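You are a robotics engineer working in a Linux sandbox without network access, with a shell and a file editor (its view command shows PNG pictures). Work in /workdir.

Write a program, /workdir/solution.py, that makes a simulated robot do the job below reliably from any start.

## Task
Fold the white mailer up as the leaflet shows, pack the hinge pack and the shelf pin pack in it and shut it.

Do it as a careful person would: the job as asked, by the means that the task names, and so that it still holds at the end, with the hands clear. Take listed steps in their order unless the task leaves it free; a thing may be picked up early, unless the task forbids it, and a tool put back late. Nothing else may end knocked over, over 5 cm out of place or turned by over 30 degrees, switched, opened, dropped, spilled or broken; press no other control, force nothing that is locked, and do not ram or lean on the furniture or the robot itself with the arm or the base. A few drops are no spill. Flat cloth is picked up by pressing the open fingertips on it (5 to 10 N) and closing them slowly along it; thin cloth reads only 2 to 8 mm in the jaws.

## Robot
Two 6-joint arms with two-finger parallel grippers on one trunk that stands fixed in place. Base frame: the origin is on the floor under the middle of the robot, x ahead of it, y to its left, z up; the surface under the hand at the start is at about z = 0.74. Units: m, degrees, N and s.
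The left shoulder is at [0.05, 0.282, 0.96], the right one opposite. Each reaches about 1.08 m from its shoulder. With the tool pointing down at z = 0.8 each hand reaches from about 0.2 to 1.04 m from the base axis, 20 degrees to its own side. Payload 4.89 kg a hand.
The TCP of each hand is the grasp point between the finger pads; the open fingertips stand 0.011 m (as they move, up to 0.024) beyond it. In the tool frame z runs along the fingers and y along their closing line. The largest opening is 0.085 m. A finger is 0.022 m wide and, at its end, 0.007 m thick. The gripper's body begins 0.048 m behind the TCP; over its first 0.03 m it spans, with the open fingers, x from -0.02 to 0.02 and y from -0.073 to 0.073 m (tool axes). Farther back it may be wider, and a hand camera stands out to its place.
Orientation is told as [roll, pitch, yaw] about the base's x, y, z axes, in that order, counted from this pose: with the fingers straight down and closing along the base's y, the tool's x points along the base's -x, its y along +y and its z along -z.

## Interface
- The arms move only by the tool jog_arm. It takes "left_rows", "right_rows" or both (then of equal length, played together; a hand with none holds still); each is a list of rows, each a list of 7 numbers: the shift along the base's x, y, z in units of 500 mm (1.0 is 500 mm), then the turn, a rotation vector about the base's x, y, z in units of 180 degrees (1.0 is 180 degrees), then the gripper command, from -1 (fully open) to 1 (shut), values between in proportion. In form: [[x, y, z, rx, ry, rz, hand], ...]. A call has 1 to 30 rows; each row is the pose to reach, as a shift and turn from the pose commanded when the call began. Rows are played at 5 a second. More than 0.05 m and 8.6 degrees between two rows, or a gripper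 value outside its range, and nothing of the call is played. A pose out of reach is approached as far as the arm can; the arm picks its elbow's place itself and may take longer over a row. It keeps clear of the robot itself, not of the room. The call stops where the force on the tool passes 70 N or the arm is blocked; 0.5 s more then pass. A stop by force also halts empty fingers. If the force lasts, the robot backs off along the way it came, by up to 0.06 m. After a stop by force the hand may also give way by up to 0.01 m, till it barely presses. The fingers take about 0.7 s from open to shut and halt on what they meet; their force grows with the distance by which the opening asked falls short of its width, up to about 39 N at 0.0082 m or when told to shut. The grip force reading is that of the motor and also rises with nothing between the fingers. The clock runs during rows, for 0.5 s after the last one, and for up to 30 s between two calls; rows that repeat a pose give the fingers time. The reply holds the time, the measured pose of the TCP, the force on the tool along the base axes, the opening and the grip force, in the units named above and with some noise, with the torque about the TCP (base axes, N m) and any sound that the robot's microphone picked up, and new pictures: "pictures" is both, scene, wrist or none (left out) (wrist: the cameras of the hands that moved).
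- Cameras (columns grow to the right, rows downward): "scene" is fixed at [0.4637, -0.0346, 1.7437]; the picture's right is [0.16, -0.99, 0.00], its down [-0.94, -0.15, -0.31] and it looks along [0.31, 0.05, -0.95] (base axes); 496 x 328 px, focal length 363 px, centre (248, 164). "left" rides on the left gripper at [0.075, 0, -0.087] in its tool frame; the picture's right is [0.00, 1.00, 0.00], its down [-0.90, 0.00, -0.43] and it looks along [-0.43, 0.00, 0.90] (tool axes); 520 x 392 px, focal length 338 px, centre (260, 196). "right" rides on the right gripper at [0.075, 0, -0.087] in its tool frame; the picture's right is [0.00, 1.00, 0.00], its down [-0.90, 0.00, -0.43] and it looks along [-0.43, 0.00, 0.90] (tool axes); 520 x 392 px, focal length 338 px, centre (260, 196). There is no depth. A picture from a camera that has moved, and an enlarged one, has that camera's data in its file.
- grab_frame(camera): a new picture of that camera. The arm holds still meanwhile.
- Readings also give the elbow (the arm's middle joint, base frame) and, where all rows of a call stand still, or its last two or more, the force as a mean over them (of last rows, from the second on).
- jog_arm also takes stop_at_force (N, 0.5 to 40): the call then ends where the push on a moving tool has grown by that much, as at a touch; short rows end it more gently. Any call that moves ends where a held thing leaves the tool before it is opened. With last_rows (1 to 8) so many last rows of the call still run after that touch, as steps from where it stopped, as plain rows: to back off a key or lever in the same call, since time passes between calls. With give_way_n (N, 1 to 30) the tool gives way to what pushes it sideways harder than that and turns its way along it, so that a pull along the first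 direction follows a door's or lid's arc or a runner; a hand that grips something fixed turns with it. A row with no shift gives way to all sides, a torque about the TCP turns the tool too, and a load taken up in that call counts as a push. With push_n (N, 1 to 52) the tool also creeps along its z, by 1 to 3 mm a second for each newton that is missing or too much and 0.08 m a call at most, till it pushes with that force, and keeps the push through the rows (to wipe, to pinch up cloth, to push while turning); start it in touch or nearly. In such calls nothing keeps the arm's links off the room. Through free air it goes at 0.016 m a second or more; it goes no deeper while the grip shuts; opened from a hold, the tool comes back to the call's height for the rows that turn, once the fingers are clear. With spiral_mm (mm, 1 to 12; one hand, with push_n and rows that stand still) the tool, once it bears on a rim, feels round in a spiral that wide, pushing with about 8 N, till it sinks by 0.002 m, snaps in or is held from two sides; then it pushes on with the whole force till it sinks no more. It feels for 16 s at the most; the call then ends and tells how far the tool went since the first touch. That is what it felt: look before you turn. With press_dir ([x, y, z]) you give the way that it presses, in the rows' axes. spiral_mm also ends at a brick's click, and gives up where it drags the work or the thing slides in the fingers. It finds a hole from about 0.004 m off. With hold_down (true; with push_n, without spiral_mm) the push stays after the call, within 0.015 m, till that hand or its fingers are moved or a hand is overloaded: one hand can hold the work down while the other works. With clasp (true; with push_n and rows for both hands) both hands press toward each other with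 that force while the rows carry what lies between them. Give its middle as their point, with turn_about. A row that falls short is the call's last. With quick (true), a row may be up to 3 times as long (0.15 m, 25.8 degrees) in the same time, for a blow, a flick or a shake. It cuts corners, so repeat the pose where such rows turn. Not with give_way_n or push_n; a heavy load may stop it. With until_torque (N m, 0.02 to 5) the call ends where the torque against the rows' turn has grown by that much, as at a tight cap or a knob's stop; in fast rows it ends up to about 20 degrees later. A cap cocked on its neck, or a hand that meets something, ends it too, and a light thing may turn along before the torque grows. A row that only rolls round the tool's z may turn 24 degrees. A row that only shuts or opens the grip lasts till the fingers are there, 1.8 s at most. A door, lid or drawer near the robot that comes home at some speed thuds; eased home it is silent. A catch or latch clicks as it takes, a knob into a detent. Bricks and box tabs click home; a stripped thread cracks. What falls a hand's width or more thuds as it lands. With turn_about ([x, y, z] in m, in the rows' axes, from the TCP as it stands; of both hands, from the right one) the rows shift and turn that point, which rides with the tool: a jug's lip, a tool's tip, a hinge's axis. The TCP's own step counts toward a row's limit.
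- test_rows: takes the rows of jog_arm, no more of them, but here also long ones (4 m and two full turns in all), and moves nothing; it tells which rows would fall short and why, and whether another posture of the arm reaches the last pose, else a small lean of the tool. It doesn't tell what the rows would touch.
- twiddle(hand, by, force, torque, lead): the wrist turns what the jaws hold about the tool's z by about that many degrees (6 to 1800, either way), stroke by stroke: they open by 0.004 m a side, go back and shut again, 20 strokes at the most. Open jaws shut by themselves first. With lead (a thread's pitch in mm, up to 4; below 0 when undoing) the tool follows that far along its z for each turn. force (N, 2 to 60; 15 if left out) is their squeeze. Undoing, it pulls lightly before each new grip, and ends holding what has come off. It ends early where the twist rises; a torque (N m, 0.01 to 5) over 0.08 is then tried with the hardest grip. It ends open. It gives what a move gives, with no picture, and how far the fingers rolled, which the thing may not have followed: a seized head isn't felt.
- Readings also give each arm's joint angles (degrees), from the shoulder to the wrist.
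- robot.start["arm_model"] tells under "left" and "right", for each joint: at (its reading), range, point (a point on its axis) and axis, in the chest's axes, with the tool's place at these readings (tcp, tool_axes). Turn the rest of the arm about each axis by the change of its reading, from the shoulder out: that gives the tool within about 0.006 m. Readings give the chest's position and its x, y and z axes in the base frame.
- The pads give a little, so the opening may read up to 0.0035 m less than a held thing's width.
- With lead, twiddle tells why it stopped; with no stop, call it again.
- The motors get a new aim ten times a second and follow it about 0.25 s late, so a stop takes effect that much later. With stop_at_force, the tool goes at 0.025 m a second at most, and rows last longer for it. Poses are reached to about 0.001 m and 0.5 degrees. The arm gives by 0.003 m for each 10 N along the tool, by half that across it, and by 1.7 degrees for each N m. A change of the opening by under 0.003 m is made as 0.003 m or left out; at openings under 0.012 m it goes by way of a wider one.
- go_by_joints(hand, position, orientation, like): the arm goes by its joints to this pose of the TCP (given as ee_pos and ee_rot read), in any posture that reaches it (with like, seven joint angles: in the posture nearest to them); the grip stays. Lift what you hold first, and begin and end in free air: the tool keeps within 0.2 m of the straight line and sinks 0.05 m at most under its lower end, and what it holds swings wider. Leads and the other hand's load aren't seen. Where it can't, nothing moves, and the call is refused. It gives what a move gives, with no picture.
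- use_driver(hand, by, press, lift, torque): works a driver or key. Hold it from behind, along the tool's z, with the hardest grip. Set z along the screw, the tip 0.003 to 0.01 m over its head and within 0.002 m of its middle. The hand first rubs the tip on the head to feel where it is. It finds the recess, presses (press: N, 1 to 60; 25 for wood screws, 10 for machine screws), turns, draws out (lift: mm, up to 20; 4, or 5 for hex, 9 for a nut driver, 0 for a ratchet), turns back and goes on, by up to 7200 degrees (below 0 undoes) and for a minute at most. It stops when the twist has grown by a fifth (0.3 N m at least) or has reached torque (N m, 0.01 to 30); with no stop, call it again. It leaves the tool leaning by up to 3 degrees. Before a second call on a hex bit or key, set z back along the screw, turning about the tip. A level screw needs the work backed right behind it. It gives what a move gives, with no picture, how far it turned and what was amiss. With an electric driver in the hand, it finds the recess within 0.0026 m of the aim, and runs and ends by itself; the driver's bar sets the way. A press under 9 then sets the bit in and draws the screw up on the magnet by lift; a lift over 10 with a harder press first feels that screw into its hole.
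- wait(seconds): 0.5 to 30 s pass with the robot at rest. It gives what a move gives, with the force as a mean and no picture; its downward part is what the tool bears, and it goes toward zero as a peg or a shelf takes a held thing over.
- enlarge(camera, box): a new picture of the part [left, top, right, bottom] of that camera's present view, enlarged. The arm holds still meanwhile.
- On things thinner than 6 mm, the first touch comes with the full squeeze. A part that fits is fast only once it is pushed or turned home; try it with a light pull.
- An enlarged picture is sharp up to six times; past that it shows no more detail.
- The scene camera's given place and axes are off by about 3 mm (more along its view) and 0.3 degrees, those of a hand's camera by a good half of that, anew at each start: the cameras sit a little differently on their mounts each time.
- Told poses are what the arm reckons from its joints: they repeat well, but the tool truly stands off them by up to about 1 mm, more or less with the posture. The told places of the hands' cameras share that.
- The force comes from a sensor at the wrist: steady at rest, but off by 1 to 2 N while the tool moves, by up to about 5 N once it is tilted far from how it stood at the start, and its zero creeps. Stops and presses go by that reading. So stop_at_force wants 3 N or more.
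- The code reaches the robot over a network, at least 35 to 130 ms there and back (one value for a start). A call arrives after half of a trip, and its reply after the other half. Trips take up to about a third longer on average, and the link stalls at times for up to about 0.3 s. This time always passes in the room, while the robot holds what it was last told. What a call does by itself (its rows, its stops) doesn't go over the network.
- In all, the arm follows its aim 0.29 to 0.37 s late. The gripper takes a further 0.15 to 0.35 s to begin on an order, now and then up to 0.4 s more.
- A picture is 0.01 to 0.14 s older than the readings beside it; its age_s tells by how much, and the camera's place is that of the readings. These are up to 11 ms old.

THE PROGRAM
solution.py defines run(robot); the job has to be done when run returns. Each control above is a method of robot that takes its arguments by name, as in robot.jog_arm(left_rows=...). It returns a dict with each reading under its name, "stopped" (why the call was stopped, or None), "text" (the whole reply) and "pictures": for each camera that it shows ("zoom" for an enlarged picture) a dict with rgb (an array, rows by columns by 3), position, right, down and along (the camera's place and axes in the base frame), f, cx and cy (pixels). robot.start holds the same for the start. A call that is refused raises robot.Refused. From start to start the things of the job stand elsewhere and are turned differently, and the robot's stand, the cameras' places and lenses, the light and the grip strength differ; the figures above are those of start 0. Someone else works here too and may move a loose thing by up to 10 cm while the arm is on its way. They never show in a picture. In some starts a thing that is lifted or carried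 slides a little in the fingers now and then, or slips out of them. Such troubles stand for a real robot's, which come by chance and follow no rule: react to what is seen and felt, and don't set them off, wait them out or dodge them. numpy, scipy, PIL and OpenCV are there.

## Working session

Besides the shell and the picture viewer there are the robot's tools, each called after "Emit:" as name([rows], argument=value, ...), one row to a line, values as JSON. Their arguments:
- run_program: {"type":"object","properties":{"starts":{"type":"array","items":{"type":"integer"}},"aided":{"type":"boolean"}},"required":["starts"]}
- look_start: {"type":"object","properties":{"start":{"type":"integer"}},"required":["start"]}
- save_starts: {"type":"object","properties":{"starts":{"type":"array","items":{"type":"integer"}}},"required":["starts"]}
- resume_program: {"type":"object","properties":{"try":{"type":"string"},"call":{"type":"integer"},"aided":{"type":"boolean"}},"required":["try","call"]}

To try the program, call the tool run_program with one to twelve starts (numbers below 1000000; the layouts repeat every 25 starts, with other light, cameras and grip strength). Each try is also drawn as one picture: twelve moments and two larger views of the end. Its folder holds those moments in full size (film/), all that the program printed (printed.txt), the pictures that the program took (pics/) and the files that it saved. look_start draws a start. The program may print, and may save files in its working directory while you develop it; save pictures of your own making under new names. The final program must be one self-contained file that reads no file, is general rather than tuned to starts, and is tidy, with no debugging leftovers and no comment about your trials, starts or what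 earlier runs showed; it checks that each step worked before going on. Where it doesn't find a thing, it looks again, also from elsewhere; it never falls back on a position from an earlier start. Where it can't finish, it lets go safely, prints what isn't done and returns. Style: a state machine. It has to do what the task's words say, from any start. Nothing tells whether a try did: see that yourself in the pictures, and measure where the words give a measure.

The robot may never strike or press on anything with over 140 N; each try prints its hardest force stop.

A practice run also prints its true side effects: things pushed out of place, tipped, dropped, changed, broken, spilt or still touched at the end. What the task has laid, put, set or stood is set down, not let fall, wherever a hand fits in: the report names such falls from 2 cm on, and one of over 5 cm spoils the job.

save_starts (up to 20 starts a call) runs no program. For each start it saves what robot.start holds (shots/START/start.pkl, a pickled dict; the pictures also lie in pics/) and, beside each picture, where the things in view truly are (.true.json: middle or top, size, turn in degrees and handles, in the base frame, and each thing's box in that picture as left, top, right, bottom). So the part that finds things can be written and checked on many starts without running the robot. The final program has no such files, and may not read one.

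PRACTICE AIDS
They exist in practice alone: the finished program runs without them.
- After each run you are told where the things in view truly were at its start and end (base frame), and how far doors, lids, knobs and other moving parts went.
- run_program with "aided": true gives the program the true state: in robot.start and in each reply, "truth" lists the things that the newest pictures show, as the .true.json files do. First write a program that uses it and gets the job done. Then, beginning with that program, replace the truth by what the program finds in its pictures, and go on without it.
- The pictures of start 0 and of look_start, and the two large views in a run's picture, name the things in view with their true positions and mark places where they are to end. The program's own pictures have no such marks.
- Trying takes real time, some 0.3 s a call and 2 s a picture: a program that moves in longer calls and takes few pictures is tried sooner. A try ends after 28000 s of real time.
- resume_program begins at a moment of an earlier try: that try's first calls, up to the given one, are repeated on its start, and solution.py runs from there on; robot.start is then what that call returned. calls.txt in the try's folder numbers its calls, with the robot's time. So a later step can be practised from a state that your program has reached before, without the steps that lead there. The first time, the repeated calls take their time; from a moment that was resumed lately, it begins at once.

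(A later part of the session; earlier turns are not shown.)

```bash
cd /workdir && cat src/b_vision.py
```

```text
# ---------------------------------------------------------------- seeing

class View:
    """A picture with its camera's place; the pixels that show a gripper are marked as hidden."""

    def __init__(self, camera, picture, grippers=(), table_colour=None):
        self.camera = camera
        self.rgb = picture['rgb'].astype(np.float32)
        self.told_eye = 1000 * V(*picture['position'])
        self.told_axes = V(picture['right'], picture['down'], picture['along'])
        self.f, self.centre = picture['f'], V(picture['cx'], picture['cy']) - 0.5
        self.remount(np.zeros(6))
        self.hidden = np.zeros(self.rgb.shape[:2], np.float32)
        for corners in grippers:
            if ((corners - self.eye) @ self.axes[2]).max() > 25:
                cv2.fillConvexPoly(self.hidden, cv2.convexHull(self.project(corners).astype(np.int32)), 1)
        self.table_colour = self.measure_table_colour() if table_colour is None else table_colour
        red, _, blue = self.table_colour
        # Nil on the table, in its shadows and on the card's brown cut edges; positive on white card.
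        pale = cv2.GaussianBlur(self.rgb[..., 2] - blue / red * self.rgb[..., 0], (0, 0), 0.7)
        light, broad_light = (cv2.GaussianBlur(self.rgb[..., 0], (0, 0), blur) for blur in (1, 2))
        self.white = np.float32(np.clip(pale / (light + 25) * 9 - 0.6, 0, 1) * (light > 0.45 * red))
        pale = np.maximum(pale, 0) / (broad_light + 0.5 * red)
        self.pale = np.float32(pale / max(0.15, np.percentile(pale[self.hidden == 0], 95)))

    def remount(self, error):
        """Corrects the camera's place by a shift (mm) and a turn (degrees) in its own axes."""
        self.eye = self.told_eye + error[:3] @ self.told_axes
        self.axes = Rotation.from_rotvec(np.radians(error[3:])).as_matrix() @ self.told_axes

    def project(self, points):
        d = (points - self.eye) @ self.axes.T
        return self.centre + self.f * d[..., :2] / np.maximum(d[..., 2:], 10)

    def rays(self, pixels):
        return np.concatenate([(pixels - self.centre) / self.f, np.ones_like(pixels[..., :1])], -1) @ self.axes

    def on_plane(self, pixels, z):
        rays = self.rays(pixels)
        return self.eye + rays * (z - self.eye[2]) / np.minimum(rays[..., 2:], -1e-3)

    def sample(self, image, pixels, outside=0.0):
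        grid = pixels.astype(np.float32).reshape(-1, pixels.shape[-2], 2)
        values = cv2.remap(image, grid, None, cv2.INTER_LINEAR, borderValue=(outside,) * 3)
        return values.reshape(pixels.shape[:-1] + image.shape[2:])

    def shows(self, pixels):
        return self.sample(self.hidden, pixels, 1.0) < 0.1

    def from_above(self, xs, ys, z):
        """The pixels under a grid of places on a level plane."""
        x, y = np.meshgrid(xs, ys, indexing='ij')
        return self.project(np.stack([x, y, np.full(x.shape, z)], -1))

    def measure_table_colour(self):
        """The colour of the warm-toned part of the surface in front of the robot."""
        pixels = self.from_above(np.arange(700, 1000, 6), np.arange(-420, 420, 6), TABLE_Z)
        colours = self.sample(self.rgb, pixels)[self.shows(pixels)] + 1
        if len(colours) < 200:
            colours = self.rgb.reshape(-1, 3) + 1
        colours = colours[colours[:, 0] > 0.4 * np.median(colours[:, 0])]
        warmth = np.log(colours[:, 0] / colours[:, 2])
        return np.median(colours[warmth > np.percentile(warmth, 85) - 0.15], 0)


class Rim:
    """The borders of the mailer's white faces that a view must show as a step from pale to not pale."""

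    def __init__(self, view, mailer):
        self.view = view
        axes, shifts = mailer.placed()
        eyes = np.einsum('kji,kj->ki', axes, view.eye - shifts)
        self.panel, self.normal = RIM_PANEL, RIM_NORMAL
        self.flat = np.c_[RIM_PLACE, CARD * (eyes[RIM_PANEL, 2] > CARD / 2)]
        pixels, across = self.project(mailer)
        gaze = eyes[RIM_PANEL] - self.flat
        distance = np.linalg.norm(gaze, axis=1)
        facing, on_cut = abs(gaze[:, 2]) / distance > 0.17, (gaze * RIM_NORMAL).sum(1) / distance
        unhidden = self.depth(pixels, axes, eyes) > distance - 1
        free_behind = np.all([np.isinf(self.depth(pixels + k * across, axes, eyes)) for k in (3, 6)], 0)
        cut_shows = RIM_CUT & (on_cut * CARD * view.f / distance > 1.2)
        keep = (unhidden & (facing & free_behind | cut_shows)
                & view.shows(pixels - 4 * across) & view.shows(pixels + 4 * across))
        self.panel, self.normal, self.flat = RIM_PANEL[keep], RIM_NORMAL[keep], self.flat[keep]
        self.facing, self.outline = facing[keep], (facing & free_behind)[keep]

    def depth(self, pixels, axes, eyes):
        """How far the nearest panel is along each pixel's ray."""
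        rays = self.view.rays(pixels)
        rays /= np.linalg.norm(rays, axis=1, keepdims=True)
        nearest = np.full(len(rays), np.inf)
        for panel, panel_axes, eye in zip(PANELS.values(), axes, eyes):
            local = rays @ panel_axes
            t = (CARD / 2 - eye[2]) / (local[:, 2] + 1e-9)
            hit = (t > 0) & inside(eye[:2] + local[:, :2] * t[:, None], panel[3])
            nearest[hit] = np.minimum(nearest[hit], t[hit])
        return nearest

    def points(self, placed, offset=0.0):
        axes, shifts = placed
        return np.einsum('kij,kj->ki', axes[self.panel], self.flat + offset) + shifts[self.panel]

    def project(self, mailer):
        """Each border point's pixel, and the direction in the picture that leads off its face."""
        placed = mailer.placed()
        pixels, along, out = (self.view.project(self.points(placed, offset))
                              for offset in (0.0, np.cross(self.normal, (0, 0, 1)), self.normal))
        across = (along - pixels)[:, ::-1] * (1, -1)
        across *= np.sign((across * (out - pixels)).sum(1, keepdims=True))
        return pixels, across / (np.linalg.norm(across, axis=1, keepdims=True) + 1e-9)

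    def match(self, mailer, reach):
        """The step next to each border point, within reach pixels: its pixel, direction and strength (0 to 1)."""
        pixels, across = self.project(mailer)
        if not len(pixels):
            return pixels, across, np.zeros(0)
        offsets = np.arange(-reach - 1.5, reach + 1.6, 0.5)
        lines = pixels[:, None] + offsets[:, None] * across[:, None]
        aside = across[:, None, ::-1] * (1, -1)
        profile = np.mean([self.view.sample(self.view.pale, lines + k * aside) for k in (-2, -1, 0, 1, 2)], 0)
        step = 7 * (profile[:, :-4] - profile[:, 4:]) * self.view.shows(lines[:, 2:-2])
        before, here, after, offsets = step[:, :-2], step[:, 1:-1], step[:, 2:], offsets[3:-3]
        peaks = np.where((here >= before) & (here > after), np.clip(here, 0, 1), 0)
        best = np.arange(len(step)), np.argmax(peaks * (1 - 0.5 * abs(offsets) / reach), 1)
        bend = np.minimum(before[best] - 2 * here[best] + after[best], -1e-6)
        shift = offsets[best[1]] + 0.5 * np.clip((before[best] - after[best]) / (2 * bend), -1, 1)
        return pixels + shift[:, None] * across, across, np.clip(peaks[best] * 2 - 0.3, 0, 1)


def share_seen(views, mailer):
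    """Which part of the border points that face a camera do show in its picture."""
    rims = [Rim(view, mailer) for view in views]
    strengths = np.concatenate([rim.match(mailer, 2)[2][rim.facing] for rim in rims])
    return strengths.sum() / max(len(strengths), 70)


def surplus(views, mailer, reach=2):
    """By how much the border points that show outweigh those that are missing; points that coincide count as one."""
    total = 0
    for view in views:
        pixels, _, strength = Rim(view, mailer).match(mailer, reach)
        crowd = (cdist(pixels, pixels) < 3 * view.f / np.linalg.norm(view.eye - mailer.origin())).sum(1)
        total += np.sum((strength - 0.6) / crowd)
    return total


def fit_mailer(views, mailer, spreads, reaches=(12, 8, 4, 2), mounts=None):
    """Fits the numbers named in spreads, each held near its given value by its spread.

    With mounts (camera -> error), the errors of the cameras' places are fitted as well.
    """
    names, cameras = list(spreads), list(mounts or ())
    given = V(*map(mailer.get, names), *[0] * 6 * len(cameras))
    spread = V(*spreads.values(), *[1.5, 1.5, 2.5, 0.2, 0.2, 0.2] * len(cameras))

    def apply(values):
        for camera, error in zip(cameras, values[len(names):].reshape(-1, 6)):
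            mounts[camera] = error
        for view in views:
            if view.camera in cameras:
                view.remount(mounts[view.camera])
        return mailer.changed(dict(zip(names, values)))

    def misses(values):
        placed = apply(values).placed()
        return np.concatenate([((rim.view.project(rim.points(placed)) - found) * across).sum(1)
                               for rim, (found, across, _) in zip(rims, matches)])

    values = given.copy()
    for reach in np.repeat(reaches, 2):
        now = apply(values)
        rims = [Rim(view, now) for view in views]
        matches = [rim.match(now, reach) for rim in rims]
        strength = np.concatenate([match[2] * rim.facing for rim, match in zip(rims, matches)])
        first = misses(values)
        slopes = np.array([misses(values + step) - first for step in 0.01 * np.eye(len(values))]).T / 0.01
        change = np.zeros(len(values))
        for scale in reach * V(1, 0.6, 0.4, 0.3, 0.3):
            weight = 0.5 * strength / (1 + ((first + slopes @ change) / scale) ** 2) ** 2
            change = np.linalg.solve(slopes.T * weight @ slopes + np.diag(spread ** -2),
                                     (given - values) / spread ** 2 - slopes.T @ (weight * first))
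        values += change
    return apply(values)


def search_mailer(views, mailer, span, yaw_span, step, count=4):
    """The places within span of the given one where the outline best parts white from not white."""
    shifts = np.stack(np.meshgrid(*[np.arange(-span, span + 1, step)] * 2, [0]), -1).reshape(-1, 3)
    yaws = np.arange(-yaw_span, yaw_span + 1, step / 2)
    scores = np.zeros((len(yaws), len(shifts)))
    for view in views:
        rim = Rim(view, mailer)
        for sign in (-1, 1) if rim.outline.any() else ():
            points = rim.points(mailer.placed(), sign * step * rim.normal)[rim.outline][::2] - mailer.origin()
            white = np.where(view.hidden > 0, 0.5, view.white).astype(np.float32)
            for i, yaw in enumerate(yaws):
                pixels = view.project(mailer.origin() + shifts[:, None] + points @ RZ(yaw).T)
                scores[i] -= sign * view.sample(white, pixels, 0.5).sum(1)
    found = []
    for _ in range(count):
        i, j = np.unravel_index(np.argmax(scores), scores.shape)
        found.append(mailer.changed({'x': mailer.x + shifts[j, 0], 'y': mailer.y + shifts[j, 1],
                                     'yaw': wrap(mailer.yaw + yaws[i])}))
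        scores[np.ix_(abs(wrap(yaws - yaws[i])) < 1.2 * step,
                      np.linalg.norm(shifts - shifts[j], axis=1) < 2.2 * step)] = -np.inf
    return found


def straight_steps(view, pixels, width):
    """For each row of a grid of pixels, how strong a change of colour runs along all of it."""
    tone = np.log(view.sample(view.rgb, pixels) + 6)
    tone = np.dstack([tone[..., 1], 2 * (tone[..., 1] - tone[..., 0]), tone[..., 1] - tone[..., 2]])
    known = view.shows(pixels) & (view.sample(view.white, pixels) < 0.9)
    steps = np.zeros(len(pixels))
    for row in range(width, len(pixels) - width):
        usable = known[row - width:row + width + 1].all(0)
        if usable.sum() > 0.2 * len(usable):
            change = tone[row + 1:row + width + 1, usable].mean(0) - tone[row - width:row, usable].mean(0)
            steps[row] = np.linalg.norm(np.median(change, 0))
    return steps


def find_table_edge(view, z, nearest=420, farthest=800):
    """The x of the table top's near edge, or None."""
    xs = np.arange(nearest, farthest, 1.0)
    steps = straight_steps(view, view.from_above(xs, np.arange(-480, 480, 4.0), z), 8)
    row = np.argmax(steps)
    near = slice(max(row - 4, 0), row + 5)
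    return np.average(xs[near], weights=steps[near] ** 4) if steps[row] > 0.12 else None


def find_table_end(view, z, edge, s):
    """How far the table top is seen to reach to the side s."""
    ys = np.arange(300, 700, 3.0)
    pixels = view.from_above(np.arange(edge + 20, edge + 300, 4.0), -s * ys, z).swapaxes(0, 1)
    ends = (straight_steps(view, pixels, 3) > 0.12) | (view.shows(pixels).mean(1) < 0.2)
    return ys[np.argmax(ends)] if ends.any() else ys[-1]


class Pack:
    """A pack lying on a level surface; size is its length, width and height as it lies."""

    def __init__(self, name, size, x, y, yaw, z):
        self.name, self.size, self.yaw = name, size, yaw
        self.foot = V(x, y, z)

    def corners(self):
        unit = V(*[(a, b, c) for a in (-0.5, 0.5) for b in (-0.5, 0.5) for c in (0, 1)])
        return self.foot + unit * self.size @ RZ(self.yaw).T


def find_spots(view, z, wanted, count=6):
    """The wanted places on the table that look most like a small thing lying there."""
    xs, ys = np.arange(400, 1200, 4.0), np.arange(-700, 700, 4.0)
    pixels = view.from_above(xs, ys, z + 12)
    tone = np.log((view.sample(view.rgb, pixels) + 10) / (view.table_colour + 10))
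    tone = np.uint8(np.clip(128 + 60 * np.dstack([tone[..., 1], 2 * (tone[..., 0] - tone[..., 2])]), 0, 255))
    around = np.dstack([cv2.medianBlur(np.ascontiguousarray(tone[..., k]), 41) for k in (0, 1)])
    contrast = np.minimum(np.linalg.norm(tone.astype(float) - around, axis=2), 30) * view.shows(pixels)
    x, y = np.meshgrid(xs, ys, indexing='ij')
    score = (cv2.GaussianBlur(contrast, (0, 0), 3) - cv2.GaussianBlur(contrast, (0, 0), 12)) * wanted(x, y)
    spots = []
    for _ in range(count):
        best = np.unravel_index(np.argmax(score), score.shape)
        spots.append(V(x[best], y[best], z + 12))
        score[np.hypot(x - x[best], y - y[best]) < 55] = -np.inf
    return spots


def pack_colour(view, name):
    """How much of the pack's colour each pixel has (1 is just enough): orange for hinges, teal for shelf pins."""
    tone = np.log((cv2.GaussianBlur(view.rgb, (0, 0), 0.6) + 12) / (view.table_colour + 12))
    red, green, blue = tone.transpose(2, 0, 1)
    if name == 'hinge pack':
        amount = (2 * red - green - blue) / 0.27 * (red > -1.2)
    else:
        amount = (green - red) / 0.36 * (blue - green < 0.5) * (green > -1.3)
    return amount * (view.hidden == 0)


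def pack_patches(view, name, scale):
    """The pixels of each patch of the pack's colour, with the white label that it frames; scale is pixels per mm."""
    amount = pack_colour(view, name)
    gap = 2 * int(3 * scale) + 3
    count, patches = cv2.connectedComponents(cv2.dilate(np.uint8(amount > 1), np.ones((gap, gap), np.uint8)))
    _, labels, sizes, _ = cv2.connectedComponentsWithStats(np.uint8((view.white > 0.7) & (view.hidden == 0)))
    small = np.flatnonzero(sizes[:, cv2.CC_STAT_AREA] < 3000 * scale ** 2)
    for number in np.flatnonzero(np.bincount(patches[amount > 1.5], minlength=count) > 60 * scale ** 2):
        patch = patches == number
        framed = np.isin(labels, np.intersect1d(labels[patch], small))
        yield np.argwhere(patch & (amount > 1) | framed)[:, ::-1].astype(float)


def find_pack(view, name, z, wanted):
    """The pack, if its outline fits round a patch of its colour at a wanted place; else None."""
    size = PACKS[name]
    scale = view.f / np.linalg.norm(view.on_plane(view.centre * (1, 0.7), z) - view.eye)
    directions = V(*[cos_sin(angle) for angle in range(0, 360, 10)]).T
    best, least_miss = None, 4.0
    for pixels in pack_patches(view, name, scale):
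        x, y, _ = view.on_plane((pixels.min(0) + pixels.max(0)) / 2, z + size[2] / 2)
        if not wanted(x, y):
            continue
        extent = np.sort(pixels @ directions, 0)[-2] + 0.5
        for lying, doubt in ((size, 0), (size[[0, 2, 1]], 1)):
            def misses(place):
                return ((view.project(Pack(name, lying, *place, z).corners()) @ directions).max(0) - extent) / scale

            for yaw in (0, 60, 120):
                fit = least_squares(misses, (x, y, yaw), loss='soft_l1', max_nfev=25)
                miss = np.mean(abs(fit.fun)) + doubt
                if miss < least_miss:
                    best, least_miss = Pack(name, lying, *fit.x, z), miss
    return best


def area_in_box(view, name, mailer):
    """How many square mm of the pack's colour show through the mouth of the open box."""
    mouth = np.stack(np.meshgrid(np.arange(-84, 85, 2), np.arange(-44, 45, 2), [LID_CREASE[2]]), -1).reshape(-1, 3)
    tone = np.log(view.sample(view.rgb, view.project(mailer.origin() + mouth @ RZ(mailer.yaw).T)) + 12)
    red, green, blue = (tone - np.median(tone, 0)).T
    return 4 * np.sum(red - blue > 0.55 if name == 'hinge pack' else green - red > 0.22)


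def recognise(views, mailer, doubtful, fixed, least_share=0.7):
    """The mailer as the views show it, or None. Doubtful creases may be at any angle; fixed ones are as given."""
    place = {'x': 15, 'y': 15, 'yaw': 5}
    folds = {name: 4 for name in mailer.angles if name not in fixed}

    def refine(guess, unknown=doubtful):
        guess = fit_mailer(views, guess, place, (12, 6))
        for name in unknown:
            angles = range(-90 if name.endswith('ear') else -20, 101 if guess.get(name) > 10 else 16, 5)
            trials = [guess.changed({name: angle}) for angle in (guess.get(name), *angles)]
            scores = V(*[surplus(views, trial, 3) for trial in trials])
            scores[0] += 4
            guess = trials[np.argmax(scores)]
        return fit_mailer(views, guess, {**place, **folds}, (6, 3, 2))

    def share(guess):
        return share_seen(views, guess)

    def merit(guess):
        """A close call goes to the folds that were expected."""
        return surplus(views, guess) + 3 * (guess is found[0])

    found = [refine(mailer)]
    if doubtful:
        found.append(refine(mailer.changed({name: SPRINGS_BACK_TO * mailer.get(name) for name in doubtful})))
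    if max(map(share, found)) < 0.9:
        found += map(refine, search_mailer(views, mailer, 40, 12, 8, 2))
    if max(map(share, found)) < 0.8:
        found += map(refine, search_mailer(views, mailer, 120, 40 if mailer.angles else 180, 10))
    best = max(found, key=merit)
    if share(best) < 0.88:
        best = max(best, refine(best, folds), key=merit)
    return best if share(best) > least_share else None
```

```bash
cd /workdir && cat src/c_arms.py src/d_folds.py
```

```text
# ---------------------------------------------------------------- moving

class Failed(Exception):
    """A step did not come out as it should."""


class OutOfReach(Failed):
    """A hand did not get to its place."""


class GivenUp(Exception):
    """The job cannot be finished."""


TOOL_AT_ZERO = np.diag([-1.0, 1.0, -1.0])
DOWN = RZ(90) @ TOOL_AT_ZERO    # fingers down, closing along u, camera towards the robot
CAMERA_PLACE = V(75, 0, -111)   # in the tool's axes, from the shut fingertips
WIDE = 85


def to(tip=None, axes=None, opening=None, speed=None):
    """A waypoint; what is left out stays as it is."""
    return tip, axes, opening, speed


STILL = [to()]


def tip_length(opening):
    """How far the fingertips stand beyond the TCP."""
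    return 24 - 53.8 * (0.9962 - np.sqrt(1 - (opening / 114.3 - 0.087) ** 2))


def leaning(tilt, towards, roll=0):
    """The hand with its wrist tilted towards a direction (0 is +u, 90 is +v)."""
    return RZ(towards + 90) @ RX(tilt) @ RZ(roll - towards - 90) @ DOWN


def bulk(axes, direction=V(0, 0, 1)):
    """How far the corners of the shut fingertips stand out from their middle in a direction."""
    return 11 * abs(direction @ axes[:, 0]) + 6.5 * abs(direction @ axes[:, 1])


def pushing(point, normal, axes, outward=None, overlap=0):
    """The shut fingertips against a panel's back at a point, to push it along its normal.

    Where the fingers lie across the panel's border, outward leads to it and overlap is its distance.
    """
    shank = -axes[:, 2]
    across_border = overlap * max(0, normal @ shank) / max(shank @ outward, 0.3) if overlap else 0
    return to(point - normal * (bulk(axes, normal) + across_border + CARD / 2), axes, 0)


def looking(eye, target, roll=0):
    """The pose that puts the camera at eye, with the target in the part of its picture that the fingers leave free."""
    gaze = (V(*target) - eye) / np.linalg.norm(V(*target) - eye)
    x = np.cross(RZ(roll) @ DOWN[:, 1], gaze)
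    x /= np.linalg.norm(x)
    axes = np.column_stack([x, np.cross(gaze, x), gaze]) @ RY(13.5)
    return to(eye - axes @ CAMERA_PLACE, axes, 0)


def gripper_shape(opening, whole):
    """Convex parts round the fingers (or the whole gripper), in the tool's axes from the fingertips."""
    def slab(half_width, outline):
        return V(*[(x, y, -back) for x in (-half_width, half_width) for y, back in outline])

    h = opening / 2
    finger = [(h - 2, -2), (h + 9, -2), (h + 16, 38), (h - 2, 42)]
    links = [(h, 40), (h + 16, 37), (h + 34, 48), (66 + h / 4, 85), (40, 110), (0, 100)]
    parts = [slab(width, [(s * y, back) for y, back in outline])
             for s in SIDES for width, outline in ((13.5, finger), (18, links))]
    if whole:
        parts += [slab(48, [(-48, 90), (48, 90), (-60, 330), (60, 330)]),
                  slab(32, [(-26, 90), (26, 90), (-26, 145), (26, 145)]) + (70, 0, 0)]
    return parts


class Arms:
    """Both arms, moved along waypoints in a work frame. A hand is -1 (left) or 1 (right)."""

    def __init__(self, robot):
        self.robot, self.reply = robot, robot.start
        self.origin, self.axes = V(0, 0, TABLE_Z), RZ(-90)
        self.aim = {s: (*self.measured(s), self.opening(s)) for s in SIDES}
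        self.clicks = 0

    def call(self, control, **arguments):
        try:
            reply = getattr(self.robot, control)(**arguments)
        except self.robot.Refused as refusal:
            raise Failed(f'the robot refused a call: {refusal}')
        if 'left_ee_pos' in reply:
            self.reply = reply
        self.clicks += 'click' in str(reply.get('heard'))
        return reply

    def work_at(self, origin, yaw):
        self.origin, self.axes = V(*origin), RZ(yaw)

    def measured(self, s):
        turned = Rotation.from_euler('xyz', self.reply[SIDES[s] + '_ee_rot'], degrees=True).as_matrix()
        return 1000 * V(*self.reply[SIDES[s] + '_ee_pos']), turned @ TOOL_AT_ZERO

    def opening(self, s):
        return 1000 * self.reply[SIDES[s] + '_gripper_width']

    def local(self, tcp, axes, opening):
        return (tcp + axes[:, 2] * tip_length(opening) - self.origin) @ self.axes, self.axes.T @ axes, opening

    def tip(self, s):
        """Where the fingertips are."""
        return self.local(*self.measured(s), self.opening(s))[0]

    def pose(self, s):
        """The pose that the hand was last told."""
        return self.local(*self.aim[s])

    def follow(self, s):
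        """Takes the pose that the hand has as the one it was told."""
        self.aim[s] = (*self.measured(s), self.aim[s][2])

    def grippers(self, camera):
        """The grippers' parts as that camera may see them, in the base frame."""
        parts = []
        for s, side in SIDES.items():
            tcp, axes = self.measured(s)
            tip = tcp + axes[:, 2] * tip_length(self.opening(s))
            parts += [tip + part @ axes.T for part in gripper_shape(self.opening(s), side != camera)]
        return parts

    def path(self, s, waypoints, speed, turn_rate=40):
        """The poses of the TCP in the base frame, five to a second."""
        poses, now = [], self.pose(s)
        for *goal, own_speed in waypoints:
            tip, axes, opening = now
            now = [old if new is None else new for old, new in zip(now, goal)]
            shift, swing = V(*now[0]) - tip, Rotation.from_matrix(now[1] @ axes.T).as_rotvec()
            seconds = max((np.linalg.norm(shift) + 24 * np.linalg.norm(swing)) / (own_speed or speed),
                          np.degrees(np.linalg.norm(swing)) / turn_rate, abs(now[2] - opening) / 125)
            count = max(1, int(np.ceil(5 * seconds - 1e-6)))
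            for t in np.arange(1, count + 1) / count:
                turned = self.axes @ Rotation.from_rotvec(swing * t).as_matrix() @ axes
                width = opening + (now[2] - opening) * t
                poses.append((self.origin + self.axes @ (tip + shift * t) - turned[:, 2] * tip_length(width),
                              turned, width))
            now[0] = V(*now[0])
        return poses

    def rows(self, s, poses):
        tcp, axes, _ = self.aim[s]
        return [[*map(float, (place - tcp) / 500),
                 *map(float, Rotation.from_matrix(turned @ axes.T).as_rotvec() / np.pi),
                 float(np.clip(1 - 2 * opening / WIDE, -1, 1))] for place, turned, opening in poses]

    def move_both(self, ways, speed=220, **options):
        """Takes each hand through its waypoints. True if a touch that was asked for ended the move."""
        paths = {s: self.path(s, way, speed) for s, way in ways.items()}
        length = max(map(len, paths.values()))
        paths = {s: path + path[-1:] * (length - len(path)) for s, path in paths.items()}
        done = 0
        while done < length:
            end = min(length, done + 30)
            while end > done + 1 and any(Rotation.from_matrix(pose[1] @ self.aim[s][1].T).magnitude() > 2.9
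                                         for s in paths for pose in paths[s][done:end]):
                end -= 1
            rows = {SIDES[s] + '_rows': self.rows(s, paths[s][done:end]) for s in paths}
            stopped = self.call('jog_arm', **rows, **options)['stopped']
            slid_off = bool(stopped) and 'left the tool' in stopped
            if slid_off:
                row = re.search(r'row (\d+)', stopped)
                end = min(end, done + max(1, int(row.group(1)))) if row else end
            short = [s for s in paths if np.linalg.norm(self.measured(s)[0] - paths[s][end - 1][0]) > 22]
            for s in paths:
                self.aim[s] = paths[s][end - 1]
                if stopped or short or 'push_n' in options:
                    self.follow(s)
            if short and not stopped and 'push_n' not in options:
                raise OutOfReach('a hand did not get to its place')
            if stopped and not slid_off:
                if 'stop_at_force' in options:
                    return True
                raise Failed(f'a move was stopped: {stopped}')
            done = min(end, length - 1) if slid_off and end > done + 1 else end
        return False

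    def move(self, s, waypoints, speed=220, **options):
        return self.move_both({s: waypoints}, speed, **options)

    def reaches(self, s, waypoints):
        reply = self.call('test_rows', **{SIDES[s] + '_rows': self.rows(s, self.path(s, waypoints, 5000, 5000))})
        return 'fall short' not in reply['text']

    def wait(self, seconds):
        self.call('wait', seconds=seconds)

    def hold_down(self, s, u, v, axes):
        """Presses the card on the table, and keeps pressing while the other hand works."""
        self.move(s, [to((u, v, CARD + bulk(axes) + 3), axes, 0)], 120)
        self.move(s, STILL * 5, push_n=22, hold_down=True, press_dir=[0, 0, -1])
        if abs(self.tip(s)[2] - bulk(axes) - CARD) > 6:
            raise Failed('the mailer is not under the hand')

    def lift_off(self, s, shift):
        self.move(s, [to(self.pose(s)[0] + shift)] + STILL * 2, 200)
        self.follow(s)


# ---------------------------------------------------------------- the folds, in the mailer's frame
# Card springs back by two fifths of a fold, so each crease is bent well past its right angle and held there.

def behind_lid(angle, slant):
    """The right hand behind the lid, while that is still in line with the back wall."""
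    axes = leaning(np.interp(angle, [25, 60, 120], [56, 45, 30]), np.interp(angle, [25, 70], [slant, 0]), 12)
    c, s = cos_sin(angle)
    radius, u = np.interp(angle, [115, 145], [175, 140]), np.interp(angle, [115, 145], [70, 45])
    return pushing(V(u, HALF_DEPTH + radius * c, CARD / 2 + radius * s), V(0, -s, c), axes, V(1, 0, 0), 19)


def fold_back_wall(arms, angle):
    """Pressing on the overhanging front rocks the lid up, so that a finger can get under it."""
    slant = np.interp(arms.origin[0], [700, 770], [0, -10])
    holding, rocking = leaning(65, -97, -7), leaning(35, -125)
    if angle < 12:
        axes = behind_lid(14, slant)[1]
        low, on_card = bulk(axes) + 3, CARD + bulk(rocking)
        arms.move_both({-1: [to((-25, -92, 60), rocking, 0), to((-25, -92, on_card + 3))],
                        1: [to((150, 60, 170), axes, 0), to((110, 228, 80)), to((110, 228, low))]})
        arms.move(-1, [to((-25, -92, on_card - 8))] + STILL, 20)
        arms.move(1, [to((70, 228, low))], 200)
        arms.move(-1, [to((-25, -92, on_card + 6), speed=60), to((-15, -70, 40)), to((0, -24, 40), holding)])
    else:
        tip, axes, *_ = behind_lid(angle - 10, slant)
        arms.move_both({-1: [to((0, -24, 40), holding, 0)],
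                        1: [to((200, tip[1], 220), axes, 0), to((170, *tip[1:])), to(tip)]})
    arms.hold_down(-1, 0, -24, holding)
    arms.move(1, [behind_lid(a, slant) for a in (20, 30, 45, 60, 75, 90, 105, 120, 130, 140, 146) if a > angle], 150)
    arms.wait(6)
    back = [behind_lid(a, slant) for a in (130, 115, 100, 85, 72)]
    arms.move(1, back + [to(back[-1][0] + (70, 0, 20))], 200)
    arms.lift_off(-1, (0, 0, 15))


def behind_front_wall(angle, first_tilt):
    axes = leaning(np.interp(angle, [30, 60, 110], [first_tilt, 38, 24]),
                   np.interp(angle, [30, 60, 110], [-135, -145, -180]))
    c, s = cos_sin(angle)
    up_the_wall = V(0, -c, s)
    point = V(-26, -HALF_DEPTH, CARD / 2) + up_the_wall * np.interp(angle, [60, 120, 160], [38, 42, 32])
    return pushing(point, V(0, s, c), axes, up_the_wall, 10)


def fold_front_wall(arms, angle):
    """The front wall overhangs the table, so the left hand lifts it from below; near the trunk it leans less."""
    tilt = np.interp(arms.origin[0], [575, 615], [42, 48])
    holding = RY(28) @ DOWN
    start = max(0, angle - 12)
    tip, axes, *_ = behind_front_wall(start, tilt)
    tip = tip - (0, 0, 4)
    arms.move_both({-1: [to((-45, -130, 70), axes, 0)], 1: [to((70, 5, 150), holding, 0), to((40, 15, 60))]})
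    arms.hold_down(1, 30, 20, holding)
    arms.move(-1, [to((tip[0] - 8, -130, tip[2])), to(tip, speed=100)], 150)
    way = [a for a in (0, 15, 30, 45, 60, 75, 90, 105, 120, *range(127, 163, 5)) if a >= start]
    arms.move(-1, [behind_front_wall(a, tilt) for a in way], 70)
    arms.wait(6)
    back = [behind_front_wall(a, tilt) for a in (145, 130, 115, 100, 85, 70)]
    arms.move(-1, back + [to(back[-1][0] + (0, -5, 35))], 100)
    arms.lift_off(1, (10, 0, 20))


def take_front_wall(arms, s, angle, height, place):
    """Hand s holds the front wall upright and slides the mailer to a place. The other hand gets ready."""
    top, there = (-HALF_DEPTH - radius * cos_sin(angle)[0] for radius in (45, height))
    axes, ready = leaning(20, 90 - 90 * s, 90 * s), to((-170 * s, -20, 150), RY(-45 * s) @ DOWN, 0)
    arms.move_both({s: [to((60 * s, top, 110), axes, 32), to((45 * s, top, 70))], -s: [ready]})
    if arms.move(s, [to((30 * s, there, height))], stop_at_force=15):
        raise Failed('the fingers did not get astride the front wall')
    holding = V(30 * s, -HALF_DEPTH, height)
    arms.move(s, [to(opening=0)] + STILL * 2 + [to(holding)] + STILL, 100)
    if not 1.5 < arms.opening(s) < 5.5:
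        raise Failed('the front wall is not between the fingers')
    arms.work_at(place.origin(), place.yaw)
    arms.move_both({s: [to(holding, axes), to(holding - (0, 0, 1.5))] + STILL, -s: [ready]}, 100)


def leave_front_wall(arms, s):
    tip = arms.pose(s)[0]
    arms.move(s, [to(tip + (0, 0, 1.5)), to(opening=30), to(), to(tip + (20 * s, 0, 55)),
                  to(tip + (80 * s, 0, 85), opening=0)], 200)


def behind_ear(s, end, angle, wall_lean):
    """end is -1 for the front ear, 1 for the back one; its wall leans outward by wall_lean."""
    wall = RX(-end * wall_lean)
    c, sn = cos_sin(angle)
    point = V(s * EAR_CREASE, end * HALF_DEPTH, CARD / 2) + wall @ V(34 * s * c, -34 * end * sn, 16)
    return pushing(point, wall @ V(-s * sn, -end * c, 0), RY(s * np.interp(angle, [-80, -45], [10, 45])) @ DOWN)


def fold_ear(arms, s, end, ear, wall_lean):
    """The finger comes from the side, wide enough to pass the end of an ear that is bent back."""
    start = min(ear, 0) - 12
    tip, axes, *_ = behind_ear(s, end, start, wall_lean)
    lane = tip - (0, end * min(ear, 0) / 2, 0)
    arms.move(s, [to((185 * s, 0, 90), RY(45 * s) @ DOWN, 0), to((185 * s, 10 * end, 30)), to((185 * s, *lane[1:])),
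                  to(lane, axes), to(tip)], 200)
    arms.move(s, [behind_ear(s, end, angle, wall_lean) for angle in range(-90, 166, 15) if angle > start], 100)
    arms.wait(2)
    back = [behind_ear(s, end, angle, wall_lean) for angle in (145, 125, 105, 85)]
    arms.move(s, back + [to(back[-1][0] + (40 * s, 0, 5)), to((185 * s, 0, 60))], 120)


def on_back_ear(s, wall):
    leaned = RX(wall - 90)
    return to(V(0, HALF_DEPTH, CARD / 2) + leaned @ V(s * EAR_CREASE, -30, 18), leaned @ RX(22) @ DOWN)


def pinch(arms, s, what):
    arms.move(s, [to(opening=0)] + STILL * 3)
    if not 1.5 < arms.opening(s) < 5.5:
        raise Failed(f'{what} is not between the fingers')


def draw_back_wall_up(arms, s, wall):
    """Hand s holds the back wall upright by its ear: a side wall's top fits only between upright walls."""
    tip, axes, *_ = on_back_ear(s, wall)
    arms.move(s, [to((130 * s, -20, 110), axes, 26), to(tip + (0, -12, 50)), to(tip, speed=80)] + STILL, 200)
    pinch(arms, s, 'the back ear')
    arms.move(s, [on_back_ear(s, angle) for angle in np.linspace(wall, 89.5, 4)] + STILL, 12)


def take_ears(arms, s):
    """Hand s grips both ears of its side, which keeps the front and back wall as they stand."""
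    u = EAR_CREASE * s
    arms.move(s, [to((140 * s, -30, 100), RX(30) @ DOWN, 26), to((u, -25, 80)), to((u, 9, 12), speed=80)] + STILL, 200)
    pinch(arms, s, 'the pair of ears')


ASTRIDE = RX(48) @ DOWN     # astride a side wall, leaning clear of the lid


def behind_outer_wall(s, angle):
    c, sn = cos_sin(angle)
    outward = V(s * c, 0, sn)
    return pushing(V(s * HALF_WIDTH, -5, CARD / 2) + 92 * outward, V(-s * sn, 0, c),
                   RY(s * np.interp(angle, [20, 100], [48, 25])) @ DOWN, outward, 19)


def behind_inner_wall(s, angle):
    c, sn = cos_sin(angle)
    point = V(s * (HALF_WIDTH - 4 * angle / 90 - 39 * sn), angle / 4 - 5, 54.4 + 39 * c)
    axes = RY(s * np.interp(angle, [10, 70], [25, 0])) @ RX(np.interp(angle, [10, 80], [0, 48])) @ DOWN
    return pushing(point, V(-s * c, 0, -sn), axes)


def jaws(s, inner, outer, z, speed=None):
    """Astride side s, with the pads at these distances from the mailer's middle."""
    return to((s * (inner + outer) / 2, np.interp(z, [30, 60], [26, 15]), z), ASTRIDE, outer - inner, speed)


def raise_side(arms, s):
    """The other hand rocks the mailer so that hand s gets under its side, which it lifts and bends over the ears."""
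    arms.follow(-s)
    tip, axes, _ = arms.pose(-s)
    pivot, rock = V(-100 * s, 0, 0), RY(-11 * s)
    down_beside = [to((200 * s, -5, 110), RY(48 * s) @ DOWN, 0), to((240 * s, -5, 60)), to((240 * s, -5, 14))]
    arms.move_both({-s: [to(pivot + rock @ (tip + (0, 0, 2) - pivot), rock @ axes)], s: down_beside}, 200)
    arms.move(s, [to((188 * s, -5, 14))], 200)
    arms.move_both({-s: [to(tip, axes)], s: [behind_outer_wall(s, 25)]}, 60)
    arms.move(s, [behind_outer_wall(s, angle) for angle in (40, 55, 70, 85, 100)], 100)
    arms.move(s, [behind_inner_wall(s, angle) for angle in (20, 35, 50, 65, 80)], 60)
    inner, _, z = arms.pose(s)[0] * (s, 1, 1)
    arms.move(s, [jaws(s, inner, inner + 52, z)] + STILL, 14)
    arms.move(s, [jaws(s, inner, inner + 52, 47)], 40)


def catch_side(arms, s):
    """Gets astride a side that has sprung back: the lower finger sets it upright, the higher one comes down inside."""
    arms.move(s, [to((150 * s, -5, 110), RY(30 * s) @ ASTRIDE, 70), to((122 * s, 18, 75))])
    arms.move(s, [to((118 * s, 20, 55)), to((76 * s, 20, 55)), jaws(s, 57, 109, 47)], 40)


def lock_side(arms, s):
    """Squeezes the inner wall against the outer one and pushes it down until its tab clicks into the slot."""
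    u = EAR_CREASE * s
    for _ in range(3):
        clicks = arms.clicks
        arms.move(s, [jaws(s, 60, 103, 33), jaws(s, 64, 102, 22)] + STILL, 25)
        if arms.opening(s) > 44:
            break
        arms.move(s, [jaws(s, 84, 101, 24, 15), to((u, 26, 26), opening=5, speed=10)] + STILL * 3)
        if arms.opening(s) < 11:
            arms.move(s, [to((u, 26, -4))] + STILL * 6 + [to((u, 26, 4))], 20)
        # As the fingers open, the palm presses the wall's top flat.
        arms.move(s, [to(opening=20)] + STILL * 5)
        arms.move(s, [to((u, 26, 25), opening=26)], 40)
        if arms.clicks > clicks:
            return
    arms.move(s, [jaws(s, 57, 125, 40), jaws(s, 57, 125, 110)], 35)
    raise Failed(f'the {SIDES[s]} tab did not click home')


def take_side_wall(arms, s):
    arms.move(s, [to((EAR_CREASE * s, 15, 25)), to(opening=0)] + STILL * 3, 100)
    if not 6 < arms.opening(s) < 12:
        raise Failed(f'the {SIDES[s]} wall is not between the fingers')


def leave_side(arms, s):
    arms.follow(s)
    tip = arms.pose(s)[0]
    arms.move(s, [to(opening=26), to(), to(tip + (0, -30, 60)), to(tip + (60 * s, -30, 95), opening=0)], 200)


def behind_wing(s, angle, lid):
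    """The lid gives way to the push, and the finger follows it."""
    c, sn = cos_sin(angle)
    leaned = RX(lid + 10 * c * np.clip(angle / 20, 0, 1))
    point = LID_CREASE + leaned @ V(s * (WING_CREASE + 33 * c), -33 * sn, 52)
    return pushing(point, leaned @ V(-s * sn, -c, 0), RY(50 * s) @ RX(np.interp(angle, [90, 165], [0, 12])) @ DOWN)


def fold_wing(arms, s, lid):
    tip, axes, *_ = behind_wing(s, -15, lid)
    arms.move(s, [to((175 * s, 0, 115), axes, 0), to((175 * s, *tip[1:])), to(tip)], 200)
    arms.move(s, [behind_wing(s, angle, lid) for angle in range(0, 166, 15)], 100)
    arms.wait(5)
    back = [behind_wing(s, angle, lid) for angle in (145, 125, 105, 85)]
    arms.move(s, back + [to(back[-1][0] + (50 * s, 0, 5))], 100)


def on_tuck_flap(lid, flap):
    turned = RX(lid + flap)
    return to(LID_CREASE + RX(lid) @ V(-40, 0, LID_DEPTH) + turned @ V(0, 0, 24), turned @ RY(-22) @ RZ(-90) @ DOWN)


def fold_tuck_flap(arms, lid, flap):
    """The left hand grips the flap and turns it; the lid is leaned back meanwhile to leave the hand room."""
    tip, axes, *_ = on_tuck_flap(lid, flap)
    arms.move(-1, [to((-150, 0, 230), axes, 40), to(tip - 55 * axes[:, 2]), to(tip, speed=100)], 200)
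    pinch(arms, -1, 'the tuck flap')
    way = (0, 15), (0, 30), (-3, 45), (-8, 60), (-15, 75), (-22, 90), (-30, 105), (-38, 118)
    arms.move(-1, [on_tuck_flap(*angles) for angles in way if angles[1] > flap], 100)
    arms.wait(4)
    way = (-25, 100), (-10, 85), (5, 72), (12, 66), (5, 66)
    arms.move(-1, [on_tuck_flap(*angles) for angles in way] + [to(opening=30), to()], 100)
    tip, axes, _ = arms.pose(-1)
    arms.move(-1, [to(tip - 45 * axes[:, 2])], 200)


def over_tuck_crease(lid, flap, down_the_flap=30, tilt=0):
    """The open fingers astride the tuck flap's crease: one tip on the flap, the other on the lid."""
    closing, flap_back, lid_back = (RX(angle)[:, 1] for angle in (tilt, lid + flap, lid))
    front = LID_CREASE + RX(lid) @ V(0, 0, LID_DEPTH) + RX(lid + flap) @ V(0, CARD / 2, down_the_flap)
    front[2] += max(0, 6.5 * flap_back @ closing) / max(flap_back[2], 0.3)
    opening = min(46, ((LID_CREASE - front) @ lid_back + CARD / 2) / (closing @ lid_back))
    return to(front + closing * opening / 2, RX(tilt) @ RZ(-90) @ DOWN, opening)


def on_lid(lid, from_crease=20, opening=40):
    """The rear one of the open fingers on the lid."""
    return to(LID_CREASE + RX(lid) @ V(0, CARD / 2, LID_DEPTH - from_crease) - (0, opening / 2, 0),
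              RZ(-90) @ DOWN, opening)


def shut_lid(arms, lid):
    """The left hand brings the lid down and steers the flap inside the front wall; the right one backs the box."""
    backing = RZ(23) @ RY(55) @ RZ(179) @ DOWN
    round_the_side = [to((190, -20, 150), RY(20) @ DOWN, 0), to((190, 60, 110), RY(30) @ RZ(-90) @ DOWN),
                      to((160, 86, 80), backing), to((30, 80, 30))]
    arms.move(1, round_the_side + [to((30, HALF_DEPTH + bulk(backing, V(0, 1, 0)), 30), speed=60)])
    way = [step for step in ((-10, 55), (0, 65), (10, 72), (20, 75), (30, 75), (40, 75)) if step[0] > lid - 22]
    way = [over_tuck_crease(*step, tilt=np.interp(step[0], [-10, 20], [10, 0])) for step in way + [(50, 76)]]
    arms.move(-1, [to((-30, -20, 235), way[0][1], 46), to(way[0][0] + (0, 0, 25))], 200)
    arms.move(-1, way + STILL, 60)
    # The flap is bent well inward, so that its end passes clear behind the front wall.
    for way in (((50, 92, 29, 8), (50, 113, 28, 16), (54, 124, 27, 22)),
                ((60, 126, 26, 27), (67, 123, 25, 28), (73, 110, 23, 26))):
        arms.move(-1, [over_tuck_crease(*step) for step in way] + STILL, 25)
    arms.move(-1, [on_lid(75, 25)] + [on_lid(angle) for angle in (80, 86, 90, 93)] + STILL * 5, 25)
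    arms.move(-1, [to(arms.pose(-1)[0] + (0, 0, 25), speed=25), to((-60, -60, 200))])
    arms.move(1, round_the_side[::-1])
```

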